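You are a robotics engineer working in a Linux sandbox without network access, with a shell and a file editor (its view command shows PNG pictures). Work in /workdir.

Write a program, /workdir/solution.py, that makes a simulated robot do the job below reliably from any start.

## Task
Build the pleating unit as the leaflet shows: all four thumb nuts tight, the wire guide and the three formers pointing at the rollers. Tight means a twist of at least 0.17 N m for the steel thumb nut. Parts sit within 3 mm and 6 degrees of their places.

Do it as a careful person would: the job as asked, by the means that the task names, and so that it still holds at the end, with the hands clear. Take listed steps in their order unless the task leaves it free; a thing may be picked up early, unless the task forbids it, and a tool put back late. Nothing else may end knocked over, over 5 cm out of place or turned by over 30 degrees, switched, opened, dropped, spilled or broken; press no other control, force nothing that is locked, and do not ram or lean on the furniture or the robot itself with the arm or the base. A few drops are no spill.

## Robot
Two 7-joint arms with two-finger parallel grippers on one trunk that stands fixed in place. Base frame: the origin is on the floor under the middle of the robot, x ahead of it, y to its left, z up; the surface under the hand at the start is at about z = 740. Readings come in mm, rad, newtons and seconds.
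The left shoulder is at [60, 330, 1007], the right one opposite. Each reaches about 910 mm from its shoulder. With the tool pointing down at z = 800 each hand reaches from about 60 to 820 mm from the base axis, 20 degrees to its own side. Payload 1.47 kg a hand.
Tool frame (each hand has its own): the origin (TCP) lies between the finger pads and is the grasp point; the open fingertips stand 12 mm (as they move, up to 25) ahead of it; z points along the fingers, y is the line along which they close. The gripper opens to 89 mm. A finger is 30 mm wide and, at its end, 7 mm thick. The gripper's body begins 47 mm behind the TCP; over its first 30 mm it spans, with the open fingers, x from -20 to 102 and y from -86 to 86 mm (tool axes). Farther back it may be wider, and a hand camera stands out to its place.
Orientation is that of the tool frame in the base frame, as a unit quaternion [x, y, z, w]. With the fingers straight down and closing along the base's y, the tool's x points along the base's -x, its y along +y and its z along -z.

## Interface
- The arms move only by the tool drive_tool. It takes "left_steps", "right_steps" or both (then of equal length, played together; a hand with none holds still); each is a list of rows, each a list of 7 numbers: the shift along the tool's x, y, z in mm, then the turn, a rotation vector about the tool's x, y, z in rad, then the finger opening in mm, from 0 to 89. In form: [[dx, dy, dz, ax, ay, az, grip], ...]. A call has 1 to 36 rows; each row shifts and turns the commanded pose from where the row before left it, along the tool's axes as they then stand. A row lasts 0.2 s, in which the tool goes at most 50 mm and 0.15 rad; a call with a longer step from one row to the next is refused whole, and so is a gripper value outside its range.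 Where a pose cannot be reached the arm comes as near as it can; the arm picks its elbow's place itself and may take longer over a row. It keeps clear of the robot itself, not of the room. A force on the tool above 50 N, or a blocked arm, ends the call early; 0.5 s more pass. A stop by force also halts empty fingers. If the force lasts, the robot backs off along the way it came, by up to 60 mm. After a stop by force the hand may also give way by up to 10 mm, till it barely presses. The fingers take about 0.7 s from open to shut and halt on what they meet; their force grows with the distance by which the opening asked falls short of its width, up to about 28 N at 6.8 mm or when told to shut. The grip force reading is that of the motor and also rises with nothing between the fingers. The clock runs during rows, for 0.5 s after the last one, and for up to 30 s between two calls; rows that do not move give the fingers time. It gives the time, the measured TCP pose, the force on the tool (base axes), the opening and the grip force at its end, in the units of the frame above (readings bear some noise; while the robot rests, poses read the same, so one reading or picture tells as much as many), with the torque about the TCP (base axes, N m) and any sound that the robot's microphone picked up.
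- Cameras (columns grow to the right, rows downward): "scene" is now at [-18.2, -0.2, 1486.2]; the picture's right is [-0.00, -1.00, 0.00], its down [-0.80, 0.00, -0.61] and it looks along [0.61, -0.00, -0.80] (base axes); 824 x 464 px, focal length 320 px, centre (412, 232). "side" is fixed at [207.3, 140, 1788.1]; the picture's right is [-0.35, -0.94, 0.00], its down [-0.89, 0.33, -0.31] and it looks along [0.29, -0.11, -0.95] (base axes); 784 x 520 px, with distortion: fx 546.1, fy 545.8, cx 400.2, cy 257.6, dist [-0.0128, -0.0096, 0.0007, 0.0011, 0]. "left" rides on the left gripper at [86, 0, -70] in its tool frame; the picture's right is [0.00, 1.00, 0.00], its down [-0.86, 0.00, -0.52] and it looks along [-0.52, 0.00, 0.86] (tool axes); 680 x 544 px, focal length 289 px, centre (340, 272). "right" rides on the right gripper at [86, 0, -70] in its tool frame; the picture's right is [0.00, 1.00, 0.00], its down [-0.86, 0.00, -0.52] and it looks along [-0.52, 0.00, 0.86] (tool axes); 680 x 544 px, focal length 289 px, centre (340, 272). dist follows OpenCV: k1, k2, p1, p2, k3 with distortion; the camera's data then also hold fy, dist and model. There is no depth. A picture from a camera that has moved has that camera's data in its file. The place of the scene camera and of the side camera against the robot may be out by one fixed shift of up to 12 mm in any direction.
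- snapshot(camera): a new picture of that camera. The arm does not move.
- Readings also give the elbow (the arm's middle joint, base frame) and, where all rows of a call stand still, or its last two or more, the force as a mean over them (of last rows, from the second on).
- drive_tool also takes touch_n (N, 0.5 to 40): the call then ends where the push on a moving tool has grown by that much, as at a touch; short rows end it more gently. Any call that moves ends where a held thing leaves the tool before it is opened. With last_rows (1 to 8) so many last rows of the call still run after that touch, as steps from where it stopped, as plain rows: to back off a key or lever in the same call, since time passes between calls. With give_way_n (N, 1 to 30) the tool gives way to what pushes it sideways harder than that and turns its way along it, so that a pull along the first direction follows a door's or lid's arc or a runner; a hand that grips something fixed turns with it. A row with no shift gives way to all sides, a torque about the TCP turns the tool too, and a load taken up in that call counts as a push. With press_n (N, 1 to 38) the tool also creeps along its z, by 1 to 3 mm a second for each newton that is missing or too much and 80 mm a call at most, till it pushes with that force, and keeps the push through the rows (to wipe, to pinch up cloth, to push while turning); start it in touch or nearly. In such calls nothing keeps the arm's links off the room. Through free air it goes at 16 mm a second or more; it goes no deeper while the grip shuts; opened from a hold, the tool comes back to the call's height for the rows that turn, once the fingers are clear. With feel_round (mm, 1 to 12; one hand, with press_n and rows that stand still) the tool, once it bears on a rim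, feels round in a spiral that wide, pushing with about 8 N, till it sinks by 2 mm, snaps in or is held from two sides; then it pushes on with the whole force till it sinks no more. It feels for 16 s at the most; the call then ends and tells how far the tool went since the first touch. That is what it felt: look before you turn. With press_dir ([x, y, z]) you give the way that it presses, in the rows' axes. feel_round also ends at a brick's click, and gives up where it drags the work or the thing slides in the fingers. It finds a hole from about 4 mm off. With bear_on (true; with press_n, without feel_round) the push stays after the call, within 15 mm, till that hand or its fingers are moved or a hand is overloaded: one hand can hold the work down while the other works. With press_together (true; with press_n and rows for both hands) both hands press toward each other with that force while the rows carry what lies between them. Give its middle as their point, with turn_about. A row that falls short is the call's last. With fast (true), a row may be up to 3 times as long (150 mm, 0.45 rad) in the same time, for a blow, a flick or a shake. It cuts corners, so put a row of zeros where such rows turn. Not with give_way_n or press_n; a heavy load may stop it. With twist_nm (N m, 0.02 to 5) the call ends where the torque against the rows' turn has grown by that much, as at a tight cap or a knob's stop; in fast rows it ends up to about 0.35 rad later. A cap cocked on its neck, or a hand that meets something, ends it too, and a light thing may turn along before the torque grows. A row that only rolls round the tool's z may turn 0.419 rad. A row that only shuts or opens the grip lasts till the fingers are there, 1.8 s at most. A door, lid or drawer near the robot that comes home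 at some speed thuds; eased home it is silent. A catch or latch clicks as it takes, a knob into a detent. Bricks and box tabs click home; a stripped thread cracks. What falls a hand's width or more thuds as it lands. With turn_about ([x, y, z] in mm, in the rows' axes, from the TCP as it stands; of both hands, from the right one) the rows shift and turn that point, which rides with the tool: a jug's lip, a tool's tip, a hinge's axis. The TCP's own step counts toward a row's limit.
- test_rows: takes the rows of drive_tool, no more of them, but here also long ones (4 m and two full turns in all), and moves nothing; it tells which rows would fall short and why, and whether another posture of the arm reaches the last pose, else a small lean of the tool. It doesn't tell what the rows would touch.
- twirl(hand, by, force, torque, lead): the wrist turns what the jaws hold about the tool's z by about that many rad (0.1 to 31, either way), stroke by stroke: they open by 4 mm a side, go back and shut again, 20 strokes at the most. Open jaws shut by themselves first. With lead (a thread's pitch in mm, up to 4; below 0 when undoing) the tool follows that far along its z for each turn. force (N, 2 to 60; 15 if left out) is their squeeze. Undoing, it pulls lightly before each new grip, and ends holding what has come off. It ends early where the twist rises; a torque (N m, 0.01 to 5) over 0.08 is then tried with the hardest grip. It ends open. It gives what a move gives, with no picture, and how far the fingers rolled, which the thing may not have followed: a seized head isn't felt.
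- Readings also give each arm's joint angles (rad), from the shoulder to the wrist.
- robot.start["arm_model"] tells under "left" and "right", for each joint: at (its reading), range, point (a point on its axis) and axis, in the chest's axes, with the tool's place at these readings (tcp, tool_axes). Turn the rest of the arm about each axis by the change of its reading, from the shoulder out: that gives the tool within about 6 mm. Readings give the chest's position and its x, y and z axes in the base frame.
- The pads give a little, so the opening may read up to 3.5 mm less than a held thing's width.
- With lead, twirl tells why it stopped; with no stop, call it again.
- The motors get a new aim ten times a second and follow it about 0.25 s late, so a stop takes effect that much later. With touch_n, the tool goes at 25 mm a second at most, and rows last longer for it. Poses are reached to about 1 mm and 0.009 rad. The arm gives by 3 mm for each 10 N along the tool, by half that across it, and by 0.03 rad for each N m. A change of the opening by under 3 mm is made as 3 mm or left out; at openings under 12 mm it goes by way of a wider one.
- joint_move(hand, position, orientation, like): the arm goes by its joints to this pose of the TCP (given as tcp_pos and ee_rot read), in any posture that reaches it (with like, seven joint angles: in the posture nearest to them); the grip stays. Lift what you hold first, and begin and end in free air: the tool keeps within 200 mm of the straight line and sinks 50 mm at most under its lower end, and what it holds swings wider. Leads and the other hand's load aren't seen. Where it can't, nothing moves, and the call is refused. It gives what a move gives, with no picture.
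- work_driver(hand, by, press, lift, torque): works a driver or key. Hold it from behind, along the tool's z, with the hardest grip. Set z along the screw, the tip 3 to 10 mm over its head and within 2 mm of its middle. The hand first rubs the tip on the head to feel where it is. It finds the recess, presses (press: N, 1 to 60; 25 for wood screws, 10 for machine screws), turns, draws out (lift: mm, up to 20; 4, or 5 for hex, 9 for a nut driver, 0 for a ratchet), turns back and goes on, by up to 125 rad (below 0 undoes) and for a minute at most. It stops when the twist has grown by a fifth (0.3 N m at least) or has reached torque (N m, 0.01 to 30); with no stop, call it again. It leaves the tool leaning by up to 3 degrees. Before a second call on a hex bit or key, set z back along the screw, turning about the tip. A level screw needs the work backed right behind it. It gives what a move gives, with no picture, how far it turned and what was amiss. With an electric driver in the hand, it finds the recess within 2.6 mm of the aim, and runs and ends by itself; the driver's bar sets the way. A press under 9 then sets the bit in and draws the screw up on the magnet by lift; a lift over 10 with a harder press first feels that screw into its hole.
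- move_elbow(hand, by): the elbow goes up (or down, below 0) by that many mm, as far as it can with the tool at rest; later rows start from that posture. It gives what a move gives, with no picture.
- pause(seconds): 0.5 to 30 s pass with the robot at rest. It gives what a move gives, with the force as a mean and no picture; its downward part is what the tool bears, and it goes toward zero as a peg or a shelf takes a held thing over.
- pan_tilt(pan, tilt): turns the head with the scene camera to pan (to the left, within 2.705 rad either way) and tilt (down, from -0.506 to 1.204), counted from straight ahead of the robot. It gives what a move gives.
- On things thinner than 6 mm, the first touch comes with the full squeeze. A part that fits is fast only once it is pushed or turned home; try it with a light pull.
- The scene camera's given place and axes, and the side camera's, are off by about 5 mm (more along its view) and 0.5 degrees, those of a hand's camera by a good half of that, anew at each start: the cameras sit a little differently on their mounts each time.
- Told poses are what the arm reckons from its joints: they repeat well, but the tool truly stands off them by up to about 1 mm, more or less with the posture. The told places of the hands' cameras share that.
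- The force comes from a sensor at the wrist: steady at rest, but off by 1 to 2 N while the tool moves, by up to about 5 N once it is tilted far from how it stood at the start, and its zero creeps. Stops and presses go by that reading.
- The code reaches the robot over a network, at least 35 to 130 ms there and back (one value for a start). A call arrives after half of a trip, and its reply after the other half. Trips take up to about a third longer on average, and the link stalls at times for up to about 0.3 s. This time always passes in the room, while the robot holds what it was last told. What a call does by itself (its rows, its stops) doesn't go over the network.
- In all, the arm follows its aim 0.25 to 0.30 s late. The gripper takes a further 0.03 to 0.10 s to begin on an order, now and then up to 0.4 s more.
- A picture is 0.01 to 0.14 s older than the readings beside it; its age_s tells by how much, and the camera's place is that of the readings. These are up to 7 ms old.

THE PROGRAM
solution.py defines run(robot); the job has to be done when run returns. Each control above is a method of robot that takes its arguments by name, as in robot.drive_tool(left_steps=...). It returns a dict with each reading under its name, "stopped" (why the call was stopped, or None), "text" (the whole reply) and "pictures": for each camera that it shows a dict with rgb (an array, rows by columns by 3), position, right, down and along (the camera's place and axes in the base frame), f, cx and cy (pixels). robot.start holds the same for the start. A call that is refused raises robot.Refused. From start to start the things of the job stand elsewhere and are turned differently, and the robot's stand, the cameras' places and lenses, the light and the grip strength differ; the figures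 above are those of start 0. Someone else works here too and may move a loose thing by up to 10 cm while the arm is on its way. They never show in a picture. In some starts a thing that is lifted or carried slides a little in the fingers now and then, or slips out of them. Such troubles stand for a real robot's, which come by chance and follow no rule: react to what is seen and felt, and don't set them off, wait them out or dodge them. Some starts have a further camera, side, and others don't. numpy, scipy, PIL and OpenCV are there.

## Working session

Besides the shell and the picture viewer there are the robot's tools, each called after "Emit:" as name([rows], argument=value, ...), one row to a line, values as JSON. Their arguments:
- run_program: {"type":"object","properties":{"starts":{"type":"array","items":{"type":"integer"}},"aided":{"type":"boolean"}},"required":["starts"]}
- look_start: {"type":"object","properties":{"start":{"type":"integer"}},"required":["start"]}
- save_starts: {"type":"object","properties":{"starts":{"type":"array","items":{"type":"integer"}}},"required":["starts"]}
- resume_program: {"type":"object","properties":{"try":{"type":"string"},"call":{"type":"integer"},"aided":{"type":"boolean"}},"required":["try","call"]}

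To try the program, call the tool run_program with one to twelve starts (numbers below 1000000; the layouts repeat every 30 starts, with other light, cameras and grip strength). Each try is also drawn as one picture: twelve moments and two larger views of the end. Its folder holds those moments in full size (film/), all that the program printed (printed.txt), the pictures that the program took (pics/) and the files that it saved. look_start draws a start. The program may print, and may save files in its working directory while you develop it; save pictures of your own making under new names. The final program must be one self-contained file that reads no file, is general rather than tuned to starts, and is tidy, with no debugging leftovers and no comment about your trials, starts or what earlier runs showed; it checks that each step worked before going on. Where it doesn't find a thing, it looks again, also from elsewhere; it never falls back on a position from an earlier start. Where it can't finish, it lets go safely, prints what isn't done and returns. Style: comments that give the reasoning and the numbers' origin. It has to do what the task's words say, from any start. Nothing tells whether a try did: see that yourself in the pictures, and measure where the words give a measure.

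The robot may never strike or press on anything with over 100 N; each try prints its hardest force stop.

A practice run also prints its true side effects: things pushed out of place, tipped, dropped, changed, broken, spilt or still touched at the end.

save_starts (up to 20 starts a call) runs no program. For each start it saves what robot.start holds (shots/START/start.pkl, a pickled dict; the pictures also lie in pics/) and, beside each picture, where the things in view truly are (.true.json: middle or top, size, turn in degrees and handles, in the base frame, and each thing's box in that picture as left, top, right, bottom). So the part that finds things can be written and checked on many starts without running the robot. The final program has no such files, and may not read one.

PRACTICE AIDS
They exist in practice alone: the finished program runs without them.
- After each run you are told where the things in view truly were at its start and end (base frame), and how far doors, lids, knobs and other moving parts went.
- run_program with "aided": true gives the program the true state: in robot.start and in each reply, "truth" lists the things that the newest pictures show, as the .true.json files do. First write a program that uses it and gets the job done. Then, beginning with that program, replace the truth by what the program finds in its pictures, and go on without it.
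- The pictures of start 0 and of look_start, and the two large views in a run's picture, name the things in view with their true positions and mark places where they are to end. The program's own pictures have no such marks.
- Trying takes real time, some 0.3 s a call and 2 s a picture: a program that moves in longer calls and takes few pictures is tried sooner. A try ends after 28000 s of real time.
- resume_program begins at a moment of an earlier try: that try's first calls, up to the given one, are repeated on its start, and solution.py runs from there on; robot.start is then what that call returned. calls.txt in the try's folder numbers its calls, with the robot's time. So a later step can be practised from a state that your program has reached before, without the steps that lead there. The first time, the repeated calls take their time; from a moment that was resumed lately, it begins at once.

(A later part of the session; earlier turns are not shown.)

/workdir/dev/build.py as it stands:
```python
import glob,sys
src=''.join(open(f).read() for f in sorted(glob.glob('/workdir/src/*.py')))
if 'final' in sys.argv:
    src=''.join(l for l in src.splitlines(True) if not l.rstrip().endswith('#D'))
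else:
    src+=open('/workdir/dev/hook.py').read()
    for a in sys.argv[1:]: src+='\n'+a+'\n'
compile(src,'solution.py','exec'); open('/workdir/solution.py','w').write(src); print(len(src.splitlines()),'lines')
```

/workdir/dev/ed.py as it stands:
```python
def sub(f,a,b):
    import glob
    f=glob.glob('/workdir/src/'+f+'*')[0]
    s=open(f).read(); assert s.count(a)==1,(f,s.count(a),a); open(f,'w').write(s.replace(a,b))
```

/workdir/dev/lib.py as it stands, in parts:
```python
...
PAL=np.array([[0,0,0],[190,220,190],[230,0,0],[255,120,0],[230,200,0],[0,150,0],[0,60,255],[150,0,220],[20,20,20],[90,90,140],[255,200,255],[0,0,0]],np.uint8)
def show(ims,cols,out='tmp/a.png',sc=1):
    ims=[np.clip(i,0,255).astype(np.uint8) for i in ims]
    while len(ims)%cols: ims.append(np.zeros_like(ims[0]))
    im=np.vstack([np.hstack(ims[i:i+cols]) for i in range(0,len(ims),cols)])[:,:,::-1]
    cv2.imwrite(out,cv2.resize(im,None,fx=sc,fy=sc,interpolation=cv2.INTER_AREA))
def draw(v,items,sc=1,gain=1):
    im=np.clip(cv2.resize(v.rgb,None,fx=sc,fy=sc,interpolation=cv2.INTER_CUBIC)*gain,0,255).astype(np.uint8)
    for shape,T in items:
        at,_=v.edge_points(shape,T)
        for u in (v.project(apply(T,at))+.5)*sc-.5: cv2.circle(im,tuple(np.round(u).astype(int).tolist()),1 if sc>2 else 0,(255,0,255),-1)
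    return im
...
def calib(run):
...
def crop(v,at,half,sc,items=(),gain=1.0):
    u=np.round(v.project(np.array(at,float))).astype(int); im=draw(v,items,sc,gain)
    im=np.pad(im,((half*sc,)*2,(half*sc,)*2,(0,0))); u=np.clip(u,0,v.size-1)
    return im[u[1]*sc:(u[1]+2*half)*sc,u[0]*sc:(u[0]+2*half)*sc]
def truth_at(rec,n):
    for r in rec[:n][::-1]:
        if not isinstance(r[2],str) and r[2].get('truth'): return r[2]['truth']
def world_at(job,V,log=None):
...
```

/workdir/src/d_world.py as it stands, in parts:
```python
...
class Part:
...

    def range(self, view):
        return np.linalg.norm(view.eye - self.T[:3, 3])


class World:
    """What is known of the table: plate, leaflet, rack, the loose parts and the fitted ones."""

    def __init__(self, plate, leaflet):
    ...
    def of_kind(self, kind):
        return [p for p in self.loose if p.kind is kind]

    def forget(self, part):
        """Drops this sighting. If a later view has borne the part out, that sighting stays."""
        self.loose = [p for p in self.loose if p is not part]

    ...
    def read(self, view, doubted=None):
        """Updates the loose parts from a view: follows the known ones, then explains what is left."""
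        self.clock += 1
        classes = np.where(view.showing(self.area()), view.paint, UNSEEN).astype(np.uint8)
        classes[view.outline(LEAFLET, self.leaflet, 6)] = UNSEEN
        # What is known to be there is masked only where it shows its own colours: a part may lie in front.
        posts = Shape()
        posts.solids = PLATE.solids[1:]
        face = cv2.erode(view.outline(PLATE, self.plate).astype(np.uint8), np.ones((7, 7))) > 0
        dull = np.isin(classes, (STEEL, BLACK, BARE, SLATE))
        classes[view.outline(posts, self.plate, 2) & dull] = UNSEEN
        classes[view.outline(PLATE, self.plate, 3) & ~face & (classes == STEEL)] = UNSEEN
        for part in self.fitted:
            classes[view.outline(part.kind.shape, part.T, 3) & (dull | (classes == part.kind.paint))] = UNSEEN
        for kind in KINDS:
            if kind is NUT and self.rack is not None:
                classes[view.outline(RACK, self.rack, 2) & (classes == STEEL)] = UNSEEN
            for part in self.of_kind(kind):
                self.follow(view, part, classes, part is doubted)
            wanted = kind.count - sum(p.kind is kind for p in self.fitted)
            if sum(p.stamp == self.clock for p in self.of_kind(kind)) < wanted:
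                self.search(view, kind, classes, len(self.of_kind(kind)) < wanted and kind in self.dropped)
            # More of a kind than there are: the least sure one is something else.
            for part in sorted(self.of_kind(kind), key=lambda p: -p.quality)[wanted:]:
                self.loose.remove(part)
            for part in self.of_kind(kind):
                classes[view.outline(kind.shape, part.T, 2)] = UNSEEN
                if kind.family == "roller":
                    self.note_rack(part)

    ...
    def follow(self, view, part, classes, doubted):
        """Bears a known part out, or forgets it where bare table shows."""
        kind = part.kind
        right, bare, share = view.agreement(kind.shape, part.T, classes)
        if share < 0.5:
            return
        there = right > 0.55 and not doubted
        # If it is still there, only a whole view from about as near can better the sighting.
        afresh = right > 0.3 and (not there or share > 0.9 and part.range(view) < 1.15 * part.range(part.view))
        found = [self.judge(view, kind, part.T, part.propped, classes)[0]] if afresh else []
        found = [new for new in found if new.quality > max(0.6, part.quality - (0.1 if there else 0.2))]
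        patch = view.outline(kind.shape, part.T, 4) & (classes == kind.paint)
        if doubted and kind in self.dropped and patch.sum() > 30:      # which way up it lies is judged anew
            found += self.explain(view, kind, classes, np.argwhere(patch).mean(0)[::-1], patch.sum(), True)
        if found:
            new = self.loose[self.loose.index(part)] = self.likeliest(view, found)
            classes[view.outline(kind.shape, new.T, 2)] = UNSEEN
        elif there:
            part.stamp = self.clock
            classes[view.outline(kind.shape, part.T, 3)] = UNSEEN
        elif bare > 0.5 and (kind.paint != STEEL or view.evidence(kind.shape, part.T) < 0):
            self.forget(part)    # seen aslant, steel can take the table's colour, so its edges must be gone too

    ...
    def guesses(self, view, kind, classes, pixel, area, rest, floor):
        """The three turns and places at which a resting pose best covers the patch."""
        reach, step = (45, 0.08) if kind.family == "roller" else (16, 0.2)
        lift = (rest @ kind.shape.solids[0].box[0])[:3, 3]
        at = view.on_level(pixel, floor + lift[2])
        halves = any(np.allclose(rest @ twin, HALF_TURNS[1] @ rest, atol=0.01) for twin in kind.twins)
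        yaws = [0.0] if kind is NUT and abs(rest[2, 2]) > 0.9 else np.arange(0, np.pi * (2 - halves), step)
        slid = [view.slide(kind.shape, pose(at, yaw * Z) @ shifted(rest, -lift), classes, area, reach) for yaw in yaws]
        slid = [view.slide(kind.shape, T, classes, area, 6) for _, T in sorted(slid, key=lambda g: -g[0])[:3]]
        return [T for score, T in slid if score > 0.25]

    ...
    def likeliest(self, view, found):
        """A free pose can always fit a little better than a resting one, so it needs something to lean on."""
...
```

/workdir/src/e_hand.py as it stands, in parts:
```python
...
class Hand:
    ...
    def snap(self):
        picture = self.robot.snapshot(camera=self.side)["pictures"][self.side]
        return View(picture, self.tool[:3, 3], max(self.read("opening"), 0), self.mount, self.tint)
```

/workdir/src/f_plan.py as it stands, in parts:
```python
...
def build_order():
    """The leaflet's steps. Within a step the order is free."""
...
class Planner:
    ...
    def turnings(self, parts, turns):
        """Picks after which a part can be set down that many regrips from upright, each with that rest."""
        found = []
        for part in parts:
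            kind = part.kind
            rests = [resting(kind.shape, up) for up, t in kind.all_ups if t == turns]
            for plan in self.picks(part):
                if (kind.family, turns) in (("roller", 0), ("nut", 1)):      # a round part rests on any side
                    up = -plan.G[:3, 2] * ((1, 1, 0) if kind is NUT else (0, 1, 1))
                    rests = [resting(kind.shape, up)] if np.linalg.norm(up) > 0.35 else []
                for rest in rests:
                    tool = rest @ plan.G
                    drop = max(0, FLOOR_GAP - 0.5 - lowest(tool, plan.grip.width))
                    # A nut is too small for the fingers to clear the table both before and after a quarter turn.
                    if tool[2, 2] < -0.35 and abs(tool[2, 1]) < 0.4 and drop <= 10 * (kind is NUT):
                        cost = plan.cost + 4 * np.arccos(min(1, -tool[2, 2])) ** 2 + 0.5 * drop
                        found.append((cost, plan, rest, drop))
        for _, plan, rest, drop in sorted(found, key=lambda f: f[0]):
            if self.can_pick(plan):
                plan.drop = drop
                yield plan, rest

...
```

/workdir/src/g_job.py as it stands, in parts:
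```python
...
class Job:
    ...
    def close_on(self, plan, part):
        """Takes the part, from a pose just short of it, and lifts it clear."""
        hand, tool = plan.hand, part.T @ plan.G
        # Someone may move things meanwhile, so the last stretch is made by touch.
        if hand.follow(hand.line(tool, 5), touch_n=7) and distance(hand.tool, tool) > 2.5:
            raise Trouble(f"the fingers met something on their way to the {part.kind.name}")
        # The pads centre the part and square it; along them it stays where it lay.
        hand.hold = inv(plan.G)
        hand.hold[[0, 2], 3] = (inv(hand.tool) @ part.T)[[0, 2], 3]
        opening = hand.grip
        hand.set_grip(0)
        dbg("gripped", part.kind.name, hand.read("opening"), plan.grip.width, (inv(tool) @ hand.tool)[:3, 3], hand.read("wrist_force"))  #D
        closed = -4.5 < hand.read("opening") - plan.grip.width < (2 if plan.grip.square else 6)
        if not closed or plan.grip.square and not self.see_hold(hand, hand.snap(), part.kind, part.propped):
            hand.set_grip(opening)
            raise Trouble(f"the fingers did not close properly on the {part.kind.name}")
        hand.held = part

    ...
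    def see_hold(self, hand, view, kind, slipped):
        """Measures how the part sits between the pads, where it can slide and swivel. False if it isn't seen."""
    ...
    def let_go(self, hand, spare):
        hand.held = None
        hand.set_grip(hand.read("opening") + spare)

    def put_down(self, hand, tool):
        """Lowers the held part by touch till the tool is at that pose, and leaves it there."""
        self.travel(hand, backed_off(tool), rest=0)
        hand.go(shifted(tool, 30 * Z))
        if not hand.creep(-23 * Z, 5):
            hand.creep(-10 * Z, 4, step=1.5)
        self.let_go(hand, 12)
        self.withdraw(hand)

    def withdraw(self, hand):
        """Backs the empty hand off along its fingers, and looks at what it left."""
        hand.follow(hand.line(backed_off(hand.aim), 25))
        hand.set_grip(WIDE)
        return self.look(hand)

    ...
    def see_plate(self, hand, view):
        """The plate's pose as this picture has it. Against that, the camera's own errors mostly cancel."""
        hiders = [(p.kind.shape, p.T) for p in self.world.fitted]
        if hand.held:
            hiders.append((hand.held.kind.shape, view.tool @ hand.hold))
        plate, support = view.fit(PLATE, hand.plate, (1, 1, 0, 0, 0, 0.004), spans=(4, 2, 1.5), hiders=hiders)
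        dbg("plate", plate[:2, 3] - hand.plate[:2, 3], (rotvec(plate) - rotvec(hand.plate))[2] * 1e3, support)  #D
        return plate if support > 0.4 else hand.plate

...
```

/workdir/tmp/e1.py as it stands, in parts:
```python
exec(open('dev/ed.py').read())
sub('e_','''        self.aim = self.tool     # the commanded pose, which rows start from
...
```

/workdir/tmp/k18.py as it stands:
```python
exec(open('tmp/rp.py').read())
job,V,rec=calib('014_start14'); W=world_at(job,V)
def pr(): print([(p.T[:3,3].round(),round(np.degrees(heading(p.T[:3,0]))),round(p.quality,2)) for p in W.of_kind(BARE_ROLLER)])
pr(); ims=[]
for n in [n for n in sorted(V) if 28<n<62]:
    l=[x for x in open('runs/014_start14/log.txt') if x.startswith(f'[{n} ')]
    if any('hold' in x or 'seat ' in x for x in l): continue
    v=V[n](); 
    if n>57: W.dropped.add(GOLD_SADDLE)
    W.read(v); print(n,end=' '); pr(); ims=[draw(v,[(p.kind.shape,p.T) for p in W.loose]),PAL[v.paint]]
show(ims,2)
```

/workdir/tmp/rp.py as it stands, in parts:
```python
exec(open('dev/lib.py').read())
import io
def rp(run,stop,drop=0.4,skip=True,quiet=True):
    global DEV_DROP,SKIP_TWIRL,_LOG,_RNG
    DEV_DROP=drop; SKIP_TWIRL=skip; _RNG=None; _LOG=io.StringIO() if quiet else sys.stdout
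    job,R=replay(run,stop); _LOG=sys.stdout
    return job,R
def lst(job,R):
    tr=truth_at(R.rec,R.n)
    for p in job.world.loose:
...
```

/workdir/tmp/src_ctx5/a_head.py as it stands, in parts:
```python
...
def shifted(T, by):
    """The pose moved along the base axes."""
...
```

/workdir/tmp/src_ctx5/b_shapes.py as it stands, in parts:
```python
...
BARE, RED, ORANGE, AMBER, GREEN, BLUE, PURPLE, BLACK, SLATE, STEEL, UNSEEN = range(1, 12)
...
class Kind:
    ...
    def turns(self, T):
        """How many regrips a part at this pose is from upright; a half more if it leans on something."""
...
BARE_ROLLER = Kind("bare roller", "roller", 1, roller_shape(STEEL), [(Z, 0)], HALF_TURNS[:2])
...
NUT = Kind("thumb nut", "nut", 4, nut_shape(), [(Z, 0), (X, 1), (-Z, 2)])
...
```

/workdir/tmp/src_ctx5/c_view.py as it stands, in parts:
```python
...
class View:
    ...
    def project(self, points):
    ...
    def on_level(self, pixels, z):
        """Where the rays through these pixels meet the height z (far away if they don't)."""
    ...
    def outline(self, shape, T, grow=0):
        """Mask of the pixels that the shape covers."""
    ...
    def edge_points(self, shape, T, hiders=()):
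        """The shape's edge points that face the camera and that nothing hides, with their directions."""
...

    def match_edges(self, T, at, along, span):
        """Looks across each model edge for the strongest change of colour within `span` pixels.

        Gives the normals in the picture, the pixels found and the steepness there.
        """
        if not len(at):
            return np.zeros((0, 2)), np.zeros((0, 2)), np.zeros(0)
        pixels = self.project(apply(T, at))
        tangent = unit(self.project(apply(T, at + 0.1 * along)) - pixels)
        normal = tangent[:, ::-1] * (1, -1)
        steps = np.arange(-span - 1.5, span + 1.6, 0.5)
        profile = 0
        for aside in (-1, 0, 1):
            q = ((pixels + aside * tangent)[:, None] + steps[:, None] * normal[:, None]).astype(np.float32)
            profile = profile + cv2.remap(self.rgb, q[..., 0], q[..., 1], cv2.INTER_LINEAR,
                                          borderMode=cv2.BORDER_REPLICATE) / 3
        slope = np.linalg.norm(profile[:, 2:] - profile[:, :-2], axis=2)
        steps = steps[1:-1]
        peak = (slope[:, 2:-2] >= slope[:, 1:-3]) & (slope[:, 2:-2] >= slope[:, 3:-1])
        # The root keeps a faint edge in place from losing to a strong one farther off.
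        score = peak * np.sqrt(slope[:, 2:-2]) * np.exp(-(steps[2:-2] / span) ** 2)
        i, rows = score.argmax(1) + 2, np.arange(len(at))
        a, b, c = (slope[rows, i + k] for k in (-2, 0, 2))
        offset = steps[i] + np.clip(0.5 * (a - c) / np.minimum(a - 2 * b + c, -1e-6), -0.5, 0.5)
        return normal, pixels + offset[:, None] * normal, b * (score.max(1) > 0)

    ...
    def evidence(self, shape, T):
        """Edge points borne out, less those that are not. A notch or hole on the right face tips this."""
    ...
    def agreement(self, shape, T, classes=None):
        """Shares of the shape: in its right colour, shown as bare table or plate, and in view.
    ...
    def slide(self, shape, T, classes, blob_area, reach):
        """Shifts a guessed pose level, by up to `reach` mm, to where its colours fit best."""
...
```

```bash
cd /workdir && python - <<'EOF'
exec(open('dev/ed.py').read())
sub('f_','''        for part in parts:
            kind = part.kind
            rests =''','''        for part in (p for p in parts if p.kind.turns(p.T) > turns - 1):     # never farther from upright
            kind = part.kind
            rests =''')
EOF
python tmp/k18.py; cat tmp/k10.py; cat tmp/lg.sh; tmp/lg.sh 014_start10 440 700 '' 200 | grep -v "fit\|down to\|plate\|settled" | head -70
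```

```text
[(array([667., 287., 764.]), 96, np.float64(0.87))]
31 [(array([667., 287., 764.]), 96, np.float64(0.87))]
51 [(array([674., 246., 756.]), 100, np.float64(0.68))]
60 [(array([674., 246., 756.]), 100, np.float64(0.68))]
exec(open('dev/lib.py').read())
for run in sys.argv[1:]:
    job,V,rec=calib(run); t0=time.time(); W=world_at(job,V)
    print(run,compare(W,list({(t['name'],tuple(t['centre'])):t for r in rec[:28] for t in r[2].get('truth') or []}.values())),round(time.time()-t0))
# usage: lg.sh run from to [pattern]
awk -v a=$2 -v b=$3 '{n=substr($1,2)+0; if(n>=a&&n<=b)print}' runs/$1/log.txt | grep -E "${4:-PLAN|TROUB|STOP|SLIPPED|DEVDROP|REFUSED|felt|Error|Trace}" | sed -E 's/np.float64//g; s/array//g; s/ +/ /g; s/(\.[0-9]{2})[0-9]+/\1/g' | cut -c1-${5:-175}
[444 t=806] DEVDROP [473.1 39. 904.9] [([612.0, 212.0, 839.0], -33.0, 0), ([516.0, -178.0, 747.0], 1.0, 0), ([537.0, -190.0, 747.0], 5.0, 180), ([612.0, -12.0, 839.0], -136.0, 0)]
[444 t=806] TROUBLE dev drop
[447 t=808] PLAN thumb nut [ 516. -176. 747.] turns 0.0 q 0.9 left w 24.0 open 35.0 lean 0.0 G [ 0. 7. 21.1] cost 0.77 -> [460. -17. 768.] drop 0
[464 t=839] PLAN thumb nut [466. -23. 747.] turns 0.0 q 0.92 left w 24.0 open 42.0 lean 0.0 G [ 0. 0. 21.1] cost 0.38 -> far left thumb nut drop 0
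[474 t=853] DEVDROP [595.2 132.1 905.2] [([612.0, 212.0, 839.0], -33.0, 0), ([575.0, 108.0, 761.0], 23.0, 0), ([537.0, -190.0, 747.0], 5.0, 180), ([612.0, -12.0, 839.0], -136.0, 0)]
[474 t=853] TROUBLE dev drop
[477 t=855] PLAN thumb nut [575. 108. 760.] turns 0.0 q 0.97 left w 24.0 open 31.0 lean 0.0 G [ 0. 0. 21.1] cost 0.78 -> far left thumb nut drop 0
[487 t=870] DEVDROP [604. 142.4 901.9] [([612.0, 212.0, 839.0], -33.0, 0), ([601.0, 141.0, 761.0], 9.0, 0), ([537.0, -190.0, 747.0], 5.0, 180), ([612.0, -12.0, 839.0], -136.0, 0)]
[487 t=870] TROUBLE dev drop
[490 t=872] PLAN thumb nut [596. 141. 765.] turns 1.5 q 0.77 left w 24.0 open 35.0 lean 30.62 G [ 0. -18.99 -11.25] cost 3.07 -> [465. 139. 771.] drop 0
[492 t=877] PLAN thumb nut [601. 141. 760.] turns 0.0 q 0.98 left w 24.0 open 35.0 lean 7.5 G [ 0. 13.92 23.42] cost 2.43 -> [453. 135. 770.] drop 0
[500 t=892] TROUBLE the fingers did not close properly on the thumb nut
[503 t=895] PLAN thumb nut [601. 141. 760.] turns 0.0 q 0.93 right w 24.0 open 35.0 lean 7.5 G [ 0. 9.95 23.95] cost 1.9 -> [460. 119. 771.] drop 0
[512 t=916] TROUBLE the fingers did not close properly on the thumb nut
[515 t=919] PLAN thumb nut [601. 142. 760.] turns 0.0 q 0.92 right w 24.0 open 35.0 lean 7.5 G [ 0. 13.92 23.42] cost 2.74 -> [472. 140. 770.] drop 0
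[531 t=956] PLAN thumb nut [465. 129. 747.] turns 0.0 q 0.92 right w 24.0 open 42.0 lean 0.0 G [ 0. 0. 21.1] cost 0.38 -> far right thumb nut drop 0
[549 t=981] PLAN thumb nut [ 537. -187. 747.] turns 2.0 q 0.67 left w 24.0 open 42.0 lean 67.5 G [ 0. -12.75 -19.52] cost 6.37 -> [470. 109. 771.] drop 5.98
[566 t=1014] PLAN thumb nut [725. 502. 747.] turns 2.0 q 0.8 left w 24.0 open 35.0 lean 0.0 G [ 0. -0. -21.1] cost 1.01 -> [465. 128. 768.] drop 0
[570 t=1026] PLAN thumb nut [500. 141. 752.] turns 1.0 q 0.78 right w 24.0 open 42.0 lean 67.5 G [ 0. -15.16 20.31] cost 5.03 -> [457. 141. 771.] drop 3.42
[573 t=1037] PLAN thumb nut [501. 137. 752.] turns 1.0 q 0.72 left w 24.0 open 31.0 lean 0.0 G [ 0. -16.1 13. ] cost 1.79 -> [454. 134. 768.] drop 0
[579 t=1053] TROUBLE the fingers met something on their way to the thumb nut
[582 t=1056] PLAN thumb nut [501. 138. 752.] turns 1.0 q 0.87 right w 24.0 open 31.0 lean 0.0 G [ 0. -16.1 13. ] cost 1.81 -> [471. 139. 768.] drop 0
[599 t=1086] PLAN thumb nut [470. 125. 752.] turns 1.0 q 0.85 left w 24.0 open 35.0 lean 52.5 G [ 0. -18.99 15.25] cost 4.46 -> [465. 109. 771.] drop 8.6
[609 t=1109] TROUBLE the left hand was stopped on its way: it fell short
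[618 t=1124] PLAN thumb nut [470. 124. 752.] turns 1.0 q 0.8 right w 24.0 open 42.0 lean 0.0 G [ 0. -16.1 2. ] cost 0.71 -> [466. 129. 768.] drop 0
[636 t=1156] PLAN thumb nut [ 694. -159. 752.] turns 1.5 q 0.75 right w 24.0 open 31.0 lean 3.1 G [ 0. -18.61 4.26] cost 1.32 -> [465. 123. 771.] drop 0
[649 t=1188] PLAN thumb nut [465. 127. 752.] turns 1.0 q 0.83 left w 24.0 open 35.0 lean 52.5 G [ 0. -18.99 15.25] cost 4.46 -> [465. 109. 771.] drop 8.6
[666 t=1225] PLAN thumb nut [464. 132. 747.] turns 0.0 q 0.78 left w 24.0 open 42.0 lean 0.0 G [ 0. 0. 21.1] cost 0.38 -> far left thumb nut drop 0
[693 t=1282] PLAN purple former [ 754. -159. 740.] turns 0.0 q 0.83 right w 23.6 open 41.6 lean 7.5 G [ 0. 2.94 36.33] cost 0.42 -> purple former drop 0
```

```bash
cd /workdir && cat > tmp/k18b.py <<'EOF'
exec(open('tmp/rp.py').read())
job,V,rec=calib('014_start14'); W=world_at(job,V)
W.read(V[31]()); v=V[51](); p=W.of_kind(BARE_ROLLER)[0]
of=W.follow
def f(view,part,classes,doubted):
    if part.kind is BARE_ROLLER: print('agree',view.agreement(part.kind.shape,part.T,classes),part.range(view),part.range(part.view),view.evidence(part.kind.shape,part.T)); f.c=classes.copy()
    of(view,part,classes,doubted)
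    if part.kind is BARE_ROLLER: print([(q.T[:3,3],q.quality,q.stamp) for q in W.of_kind(BARE_ROLLER)],W.clock)
W.follow=f; W.read(v); q=W.of_kind(BARE_ROLLER)[0]; print(q.T[:3,3],v.agreement(q.kind.shape,q.T,f.c),q.range(v))
show([draw(v,[(p.kind.shape,p.T)]),draw(v,[(q.kind.shape,q.T)]),PAL[f.c],PAL[v.paint]],2)
EOF
python tmp/k18b.py
```

```text
agree (np.float64(0.9584312229483968), np.float64(0.0020297699594046007), np.float64(0.394817683985575)) 262.2337697382388 386.19987266430763 -26
[(array([666.94, 287.31, 764.  ]), np.float64(0.874299414845336), 9)] 14
[673.58 245.94 756.  ] (np.float64(0.8212264944572718), np.float64(0.11165202666948884), np.float64(0.6135714285714285)) 287.7678503612302
```

View /workdir/tmp/a.png

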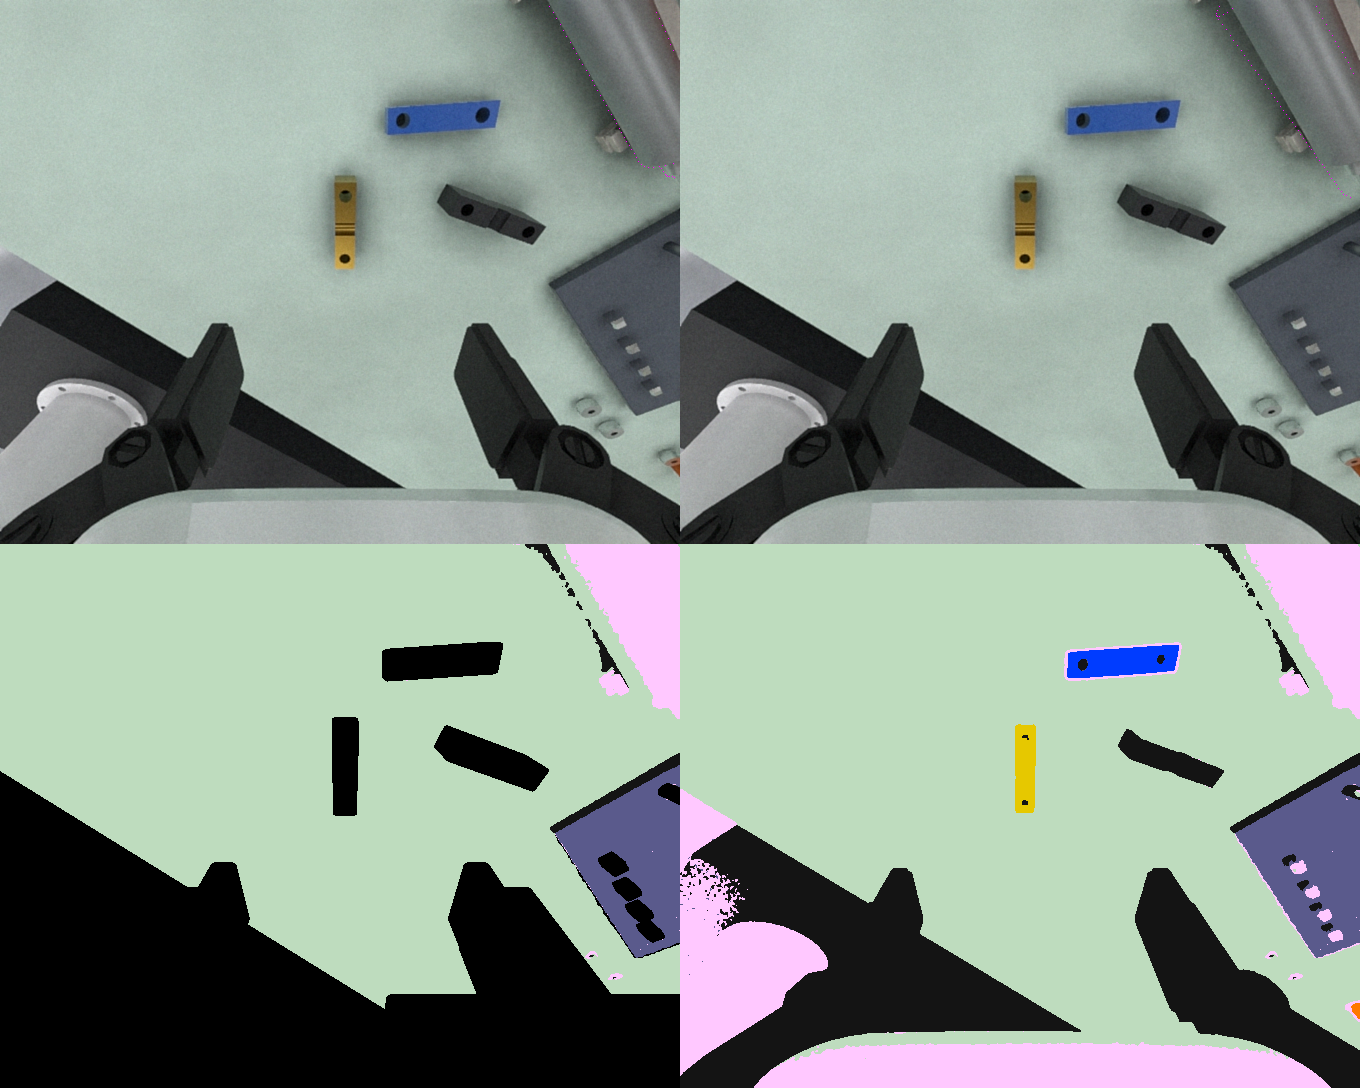

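```bash
cd /workdir && python - <<'EOF'
exec(open('dev/ed.py').read())
sub('d_','''        if share < 0.5:
            return
''','''        if share < 0.5:          # too little to judge by, but it mustn't be taken for another part
            if right > 0.55:
                classes[view.outline(kind.shape, part.T, 4)] = UNSEEN
            return
''')
EOF
python tmp/k18.py; cat > tmp/k20.py <<'EOF'
exec(open('tmp/rp.py').read())
job,V,rec=calib('014_start10')
ims=[]
for n in [566,568,570,573,582,599,618,636,638,649,666]:
    n=max(k for k in V if k<=n+0); v=V[n](); tr=[t for t in truth_at(rec,n) if 'nut' in t['name'] and t['centre'][2]<800]
    print(n,[(t['centre'],t['yaw'],t['tilt']) for t in tr],v.eye)
    if tr:
        c=crop(v,tr[0]['centre'],40,3); u=np.round(v.project(np.array(tr[0]['centre'],float))).astype(int)
        pa=np.pad(PAL[v.paint],((40,40),(40,40),(0,0))); u=np.clip(u,0,v.size-1)
        ims.append(np.vstack([c,cv2.resize(pa[u[1]:u[1]+80,u[0]:u[0]+80],None,fx=3,fy=3,interpolation=0)]))
show(ims,6)
EOF
python tmp/k20.py
```

```text
[(array([667., 287., 764.]), 96, np.float64(0.87))]
31 [(array([667., 287., 764.]), 96, np.float64(0.87))]
51 [(array([667., 287., 764.]), 96, np.float64(0.87))]
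60 [(array([667., 287., 764.]), 96, np.float64(0.87))]
566 [([501.0, 138.0, 752.0], -165.0, 90)] [514.34 -43.35 930.69]
568 [([501.0, 138.0, 752.0], -165.0, 90)] [807.15 525.57 968.36]
570 [([501.0, 138.0, 752.0], -165.0, 90)] [ 583.37  -19.29 1077.95]
573 [([501.0, 138.0, 752.0], -165.0, 90)] [325.42  62.67 927.  ]
582 [([501.0, 138.0, 752.0], -165.0, 90)] [522.32  69.6  968.43]
599 [([470.0, 124.0, 752.0], 150.0, 90)] [515.25 208.3  968.86]
618 [([470.0, 124.0, 752.0], 150.0, 90)] [540.87 241.3  971.72]
636 [([465.0, 126.0, 752.0], 151.0, 90)] [509.89 198.79 969.06]
638 [([465.0, 126.0, 752.0], 151.0, 90)] [ 760.46 -193.72  968.85]
649 [([465.0, 126.0, 752.0], 151.0, 90)] [ 578.06  234.9  1078.66]
666 [([464.0, 132.0, 747.0], -125.0, 0)] [467.77 -92.43 889.49]
```

View /workdir/tmp/a.png

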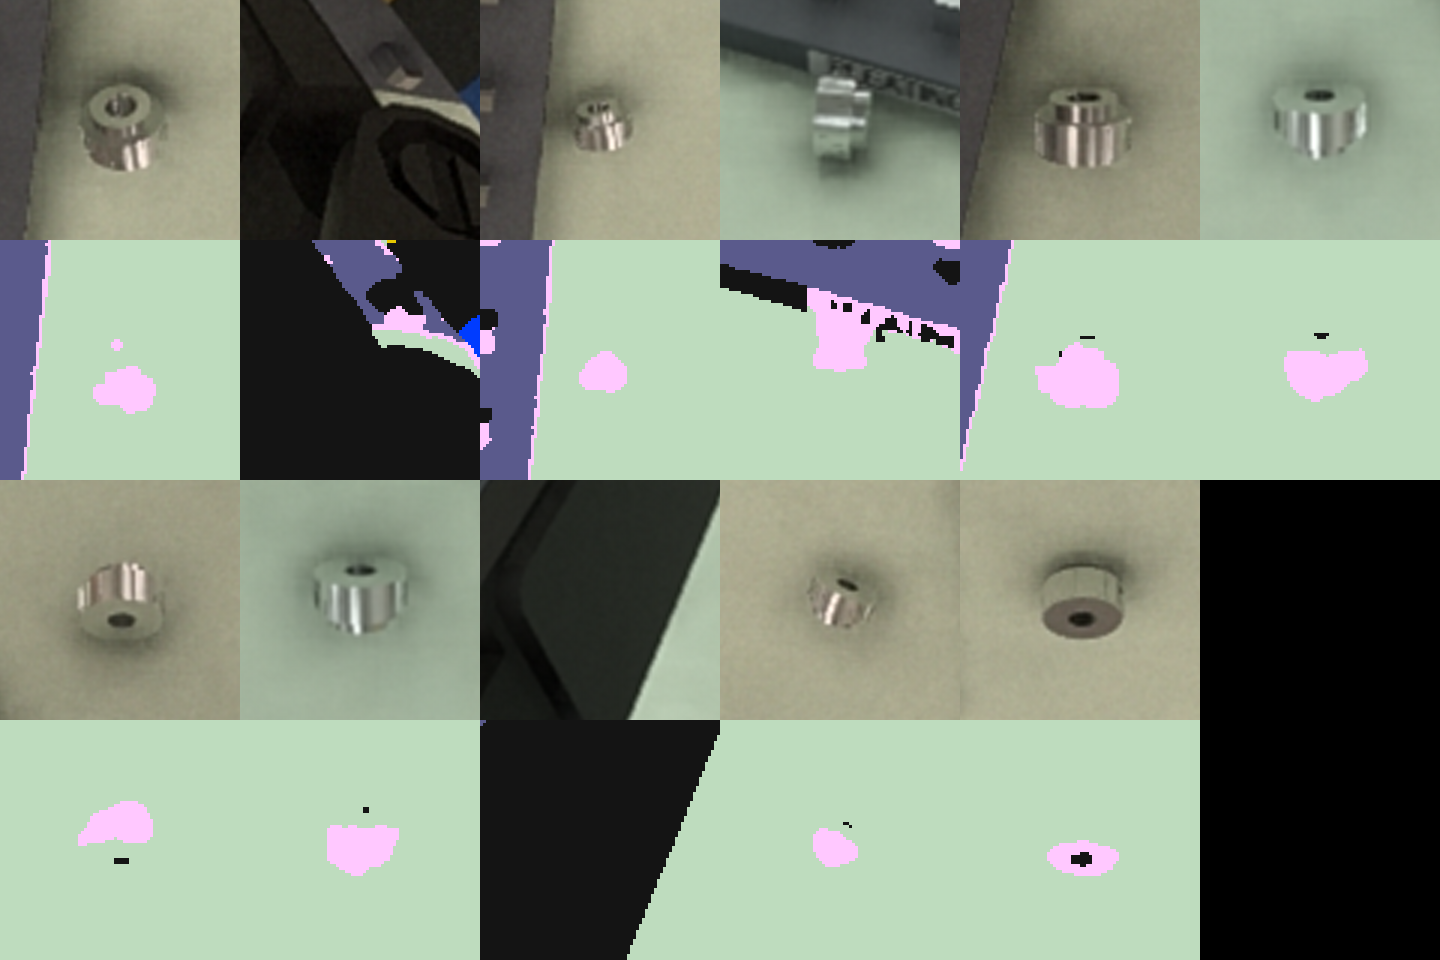

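```bash
cd /workdir && cat > tmp/k21.py <<'EOF'
exec(open('tmp/rp.py').read())
job,V,rec=calib('014_start10'); W0=world_at(job,V)
import copy
def mk():
    W=copy.copy(W0); W.loose=[copy.copy(p) for p in W0.loose if p.kind.family=='former']; W.dropped={NUT}
    W.fitted=[Part(s.kind,W.plate@shifted(s.T,8.5*Z*(s.kind is NUT))) for st in build_order()[:6] for s in st if s.name!='far left thumb nut']
    return W
ims=[]
for n in [566,570,573,582,599,618,636,649,666]:
    W=mk(); v=V[n](); tr=[t for t in truth_at(rec,n) if 'nut' in t['name'] and t['centre'][2]<800]
    oe=W.explain
    def ex(view,kind,classes,pixel,area,dropped):
        f=oe(view,kind,classes,pixel,area,dropped)
        if kind is NUT:
            ex.c=classes.copy()
            if f:
                p=W.likeliest(view,f); print('    ',pixel.round(),area,p.T[:3,3].round(),'turns',NUT.turns(p.T),p.propped,round(p.quality,2),np.round(view.agreement(NUT.shape,p.T,classes),2),'ev',view.evidence(NUT.shape,p.T),len(view.edge_points(NUT.shape,p.T)[0]),'range',round(p.range(view)))
            else: print('    ',pixel.round(),area,view.on_level(pixel,750).round(),'none')
        return f
    W.explain=ex; print(n,tr[0]['centre']); t0=time.time(); W.read(v); print('   ->',[p.T[:3,3].round() for p in W.of_kind(NUT)],round(time.time()-t0,1))
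    if n in(566,636): ims+=[draw(v,[(p.kind.shape,p.T) for p in W.loose]),PAL[ex.c]]
show(ims,2)
EOF
python tmp/k21.py
```

```text
566 [501.0, 138.0, 752.0]
     [302. 238.] 231 [501. 139. 752.] turns 1.0 False 0.8 [0.67 0.33 1.  ] ev 100 120 range 255
   -> [array([501., 139., 752.])] 0.5
570 [501.0, 138.0, 752.0]
     [408. 249.] 165 [501. 141. 752.] turns 1.0 False 0.8 [0.91 0.09 1.  ] ev 38 122 range 372
   -> [array([501., 141., 752.])] 0.6
573 [501.0, 138.0, 752.0]
     [416. 218.] 544 [526.  74. 750.] none
     [338. 213.] 171 [501. 137. 752.] turns 1.0 False 0.7 [0.65 0.26 0.72] ev 64 116 range 259
   -> [array([501., 137., 752.])] 0.7
582 [501.0, 138.0, 752.0]
     [343. 212.] 437 [500. 140. 752.] turns 1.0 False 0.76 [0.86 0.14 1.  ] ev 36 116 range 229
   -> [array([500., 140., 752.])] 0.6
599 [470.0, 124.0, 752.0]
     [343. 239.] 351 [470. 125. 752.] turns 1.0 False 0.85 [0.8 0.2 1. ] ev 72 90 range 237
   -> [array([470., 125., 752.])] 0.1
618 [470.0, 124.0, 752.0]
     [342. 214.] 264 [470. 124. 752.] turns 1.0 False 0.81 [0.74 0.26 1.  ] ev 68 88 range 259
   -> [array([470., 124., 752.])] 0.5
636 [465.0, 126.0, 752.0]
     [335. 225.] 315 [467. 128. 752.] turns 1.0 False 0.62 [0.68 0.31 1.  ] ev 10 90 range 232
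   -> [array([467., 128., 752.])] 0.5
649 [465.0, 126.0, 752.0]
     [242. 210.] 143 [465. 127. 752.] turns 1.0 False 0.81 [0.72 0.28 1.  ] ev 76 88 range 362
   -> [array([465., 127., 752.])] 0.4
666 [464.0, 132.0, 747.0]
     [345. 222.] 189 [464. 132. 747.] turns 0.0 False 0.78 [0.65 0.35 1.  ] ev 74 88 range 265
   -> [array([464., 132., 747.])] 0.5
```

View /workdir/tmp/a.png

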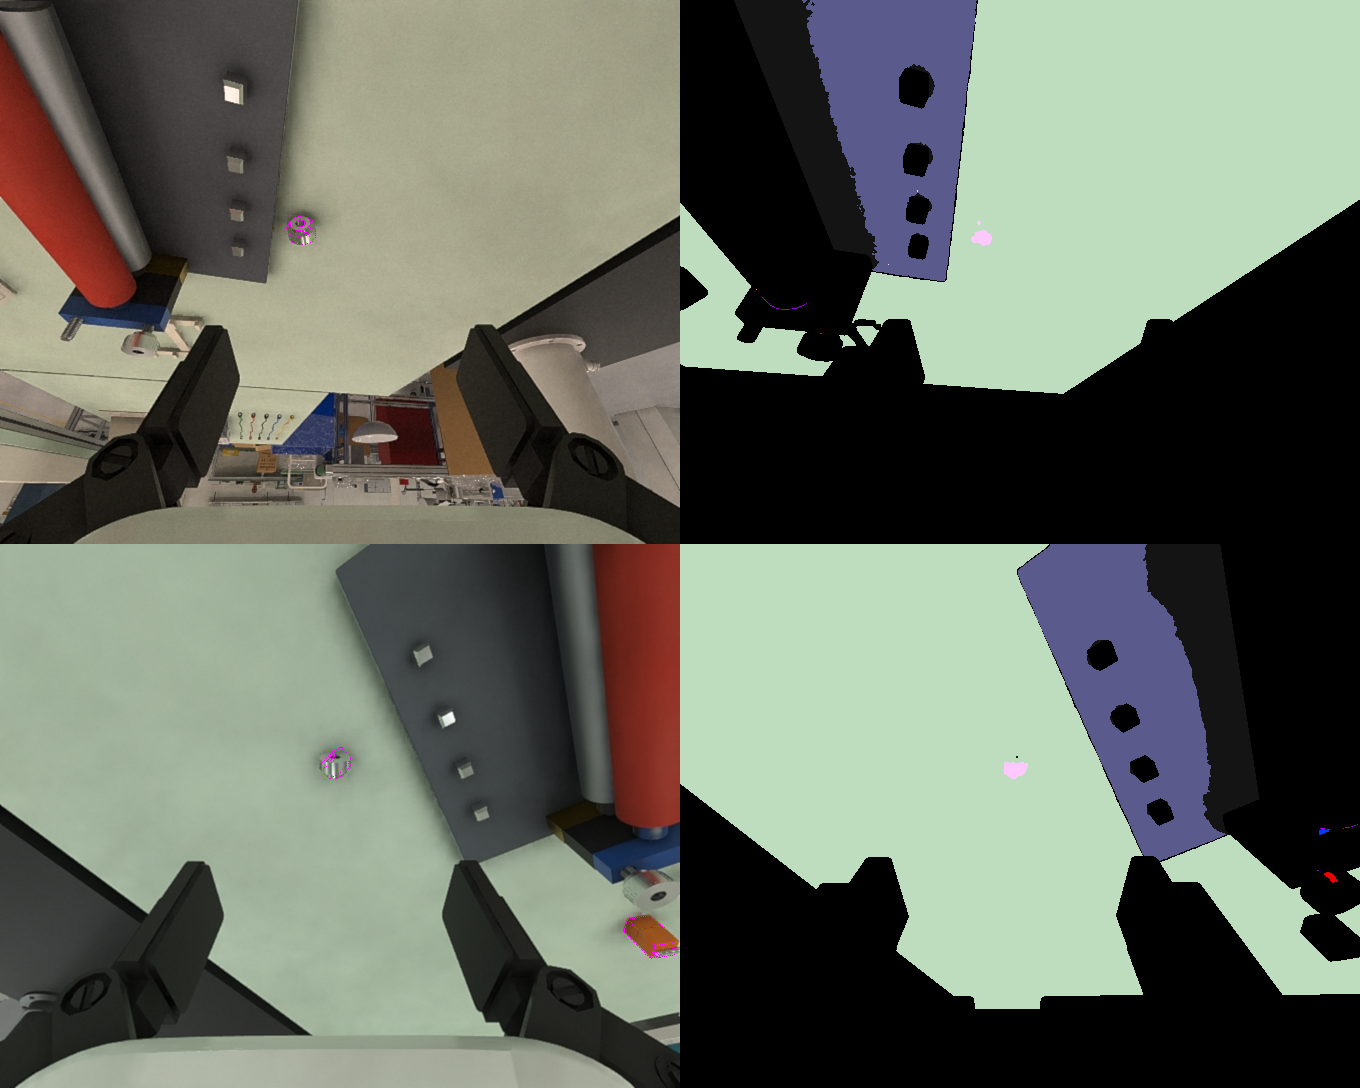

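```bash
cd /workdir && cat > tmp/e2.py <<'EOF'
exec(open('dev/ed.py').read())
sub('d_','''        """The three turns and places at which a resting pose best covers the patch."""''','''        """The turns and places at which a resting pose best covers the patch."""''')
sub('d_','''        slid = [view.slide(kind.shape, T, classes, area, 6) for _, T in sorted(slid, key=lambda g: -g[0])[:3]]
''','''        best = sorted(slid, key=lambda g: -g[0])[:20 if kind is NUT else 3]      # a nut's patch hardly shows its turn
        slid = [view.slide(kind.shape, T, classes, area, 6) for _, T in best]
''')
sub('d_','''    def range(self, view):
        return np.linalg.norm(view.eye - self.T[:3, 3])
''','''    def range(self, view):
        return np.linalg.norm(view.eye - self.T[:3, 3])

    def sureness(self):
        """From afar, or with a free pose, a model fits other things too."""
        return self.quality - 0.1 * self.propped - self.range(self.view) / 1500
''')
sub('d_','''            for part in sorted(self.of_kind(kind), key=lambda p: -p.quality)[wanted:]:''','''            for part in sorted(self.of_kind(kind), key=Part.sureness, reverse=True)[wanted:]:''')
sub('d_','''    def forget(self, part):''','''    def hiders(self):
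        return [(part.kind.shape, part.T) for part in self.fitted]

    def forget(self, part):''')
sub('g_','''        hiders = [(p.kind.shape, p.T) for p in self.world.fitted]
        if hand.held:''','''        hiders = self.world.hiders()
        if hand.held:''')
sub('g_','''        if not closed or plan.grip.square and not self.see_hold(hand, hand.snap(), part.kind, part.propped):
''','''        if closed and plan.grip.square:
            view = hand.snap()
            hidden_there = view.hidden_share(part.kind.shape, part.T, self.world.hiders()) > 0.25
            closed = hidden_there or self.see_hold(hand, view, part.kind, part.propped)
        if not closed:
''')
sub('c_','''    def match_edges(self''','''    def hidden_share(self, shape, T, hiders):
        return 1 - len(self.edge_points(shape, T, hiders)[0]) / max(1, len(self.edge_points(shape, T)[0]))

    def match_edges(self''')
sub('g_','''        self.let_go(hand, 12)
        self.withdraw(hand)
''','''        self.let_go(hand, 6)
        hand.follow([hand.aim], rest=3)      # between the fingers a round part comes to rest and can't roll off
        self.let_go(hand, 6)
        self.withdraw(hand)
''')
EOF
python tmp/e2.py; python tmp/k21.py; python tmp/k10.py 014_start10 014_start14 014_start16 014_start27 013_start5 013_start8
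```

```text
566 [501.0, 138.0, 752.0]
     [302. 238.] 231 [501. 139. 752.] turns 1.0 False 0.8 [0.67 0.33 1.  ] ev 106 120 range 255
   -> [array([501., 139., 752.])] 0.7
570 [501.0, 138.0, 752.0]
     [408. 249.] 165 [501. 140. 752.] turns 1.0 False 0.8 [0.81 0.19 1.  ] ev 67 115 range 372
   -> [array([501., 140., 752.])] 0.8
573 [501.0, 138.0, 752.0]
     [416. 218.] 544 [526.  74. 750.] none
     [338. 213.] 171 [501. 137. 752.] turns 1.0 False 0.72 [0.65 0.26 0.72] ev 66 116 range 259
   -> [array([501., 137., 752.])] 0.9
582 [501.0, 138.0, 752.0]
     [343. 212.] 437 [501. 138. 752.] turns 1.0 False 0.87 [0.82 0.18 1.  ] ev 96 116 range 228
   -> [array([501., 138., 752.])] 0.2
599 [470.0, 124.0, 752.0]
     [343. 239.] 351 [470. 125. 752.] turns 1.0 False 0.85 [0.8 0.2 1. ] ev 72 90 range 237
   -> [array([470., 125., 752.])] 0.2
618 [470.0, 124.0, 752.0]
     [342. 214.] 264 [469. 124. 752.] turns 1.0 False 0.81 [0.71 0.29 1.  ] ev 70 88 range 259
   -> [array([469., 124., 752.])] 0.8
636 [465.0, 126.0, 752.0]
     [335. 225.] 315 [465. 127. 752.] turns 1.0 False 0.81 [0.74 0.26 1.  ] ev 68 90 range 233
   -> [array([465., 127., 752.])] 0.8
649 [465.0, 126.0, 752.0]
     [242. 210.] 143 [465. 127. 752.] turns 1.0 False 0.81 [0.72 0.28 1.  ] ev 76 88 range 362
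   -> [array([465., 127., 752.])] 0.8
666 [464.0, 132.0, 747.0]
     [345. 222.] 189 [464. 132. 747.] turns 0.0 False 0.78 [0.65 0.35 1.  ] ev 74 88 range 265
   -> [array([464., 132., 747.])] 0.7
014_start10 n=16 dmed=1.2 qmin=0.76 qmed=0.88  16
014_start14 n=16 dmed=0.9 qmin=0.83 qmed=0.89  12
014_start16 n=16 dmed=0.9 qmin=0.76 qmed=0.87  11
014_start27 n=16 dmed=0.5 qmin=0.71 qmed=0.88 purple former d=[-1.42 -0.38  0.  ] a=0.15 rest=0.0 q=0.71 12
013_start5 n=16 dmed=1.0 qmin=0.77 qmed=0.86  14
013_start8 n=16 dmed=0.7 qmin=0.75 qmed=0.86 bare roller d=[ 1.97  2.43 -8.  ] a=0.01 rest=0.0 q=0.82 13
```

```bash
cd /workdir && (python tmp/k17.py 1 0.4 "range(0,15)" > tmp/o1.txt 2>&1 & sleep 2; python tmp/k17.py 2 0.4 "range(15,30)" > tmp/o2.txt 2>&1; wait); cat tmp/o1.txt tmp/o2.txt; cat tmp/k13.py
```

```text
0 th0 10s/1
1 th0 11s/1
2 th0 ye2 11s/1
3  10s/1
4 th0 12s/1
5 th0 pu~5 ye1 or~6 16s/3
6 th1 11s/1
7 th1 12s/1
8 th0 th0 gr~5 14s/1
9 pu2 11s/1
10 th1 ye2 13s/1
11  12s/1
12  11s/1
13 th0 11s/1
14 th0 gr~10 11s/1
15 gr~5 11s/1
16 bl4 th0 gr~6 12s/1
17 th0 th3 gr2 15s/1
18 go4 th0 12s/1
19 NONE purple former [ 879. -210.] y-177m lf0 ye1 15s/2
20  11s/1
21 or~5 11s/1
22 th1 11s/1
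23 th2 12s/1
24 th0 13s/1
25 th0 th0 gr2 ye~5 15s/2
26 th0 th0 ye1 14s/1
27 go5 re6 th0 th0 gr1 22s/2
28 th2 ye~6 or1 13s/2
29 th1 9s/1
exec(open('dev/lib.py').read())
job,V,rec=calib('012_start0'); W=pickle.load(open('tmp/w0.pkl','rb')) if 0 else world_at(job,V)
steps=build_order(); rng=np.random.default_rng(int(sys.argv[1])); P=Planner(W,job.hands); loose=list(W.loose)
for i,seats in enumerate(steps):
    kind=seats[0].kind
    if kind.family=='roller' or kind.name not in sys.argv[2]: continue
    W.fitted=[Part(s.kind,W.plate@s.T) for st in steps[:i] for s in st]
    later={s.kind for st in steps[i+1:] for s in st}
    for r,(up,_) in zip(kind.rests,kind.ups):
        out=[]
        for trial in range(3):
            W.loose=[p for p in loose if p.kind in later]
            while True:
                T=pose((rng.uniform(380,760),rng.uniform(-400,400),TABLE),rng.uniform(0,6.3)*Z)@r
                if clearance(kind.shape.boxes(T),W.obstacles())>3: break
            part=Part(kind,T); W.loose.append(part); t0=time.time(); hist=[]
            for k in range(5):
                plan=P.direct([part],seats) or P.relay([part],seats)
                if plan is None: hist.append(f'NONE@{part.T[:2,3].round()}'); break
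                if plan.seat: hist.append('seat'); break
                l0=np.degrees(np.arccos(-(part.T@plan.G)[2,2])); part.T=shifted(plan.goal@inv(plan.G),-plan.drop*Z); hist.append(f"{kind.turns(part.T):.0f}({l0:.0f},{np.degrees(np.arccos(-plan.goal[2,2])):.0f},d{plan.drop:.0f},{apply(inv(plan.grip.G),kind.shape.solids[0].box[0][:3,3]).round()[::2]})")
            out.append('>'.join(hist)+f' {time.time()-t0:.0f}s')
        print(kind.name,np.round(up,1),*out,sep=' | ',flush=True)
```

```bash
cd /workdir && python dev/build.py "SKIP_TWIRL=True" "DEV_DROP=0.3"
```

```text
2025 lines
```

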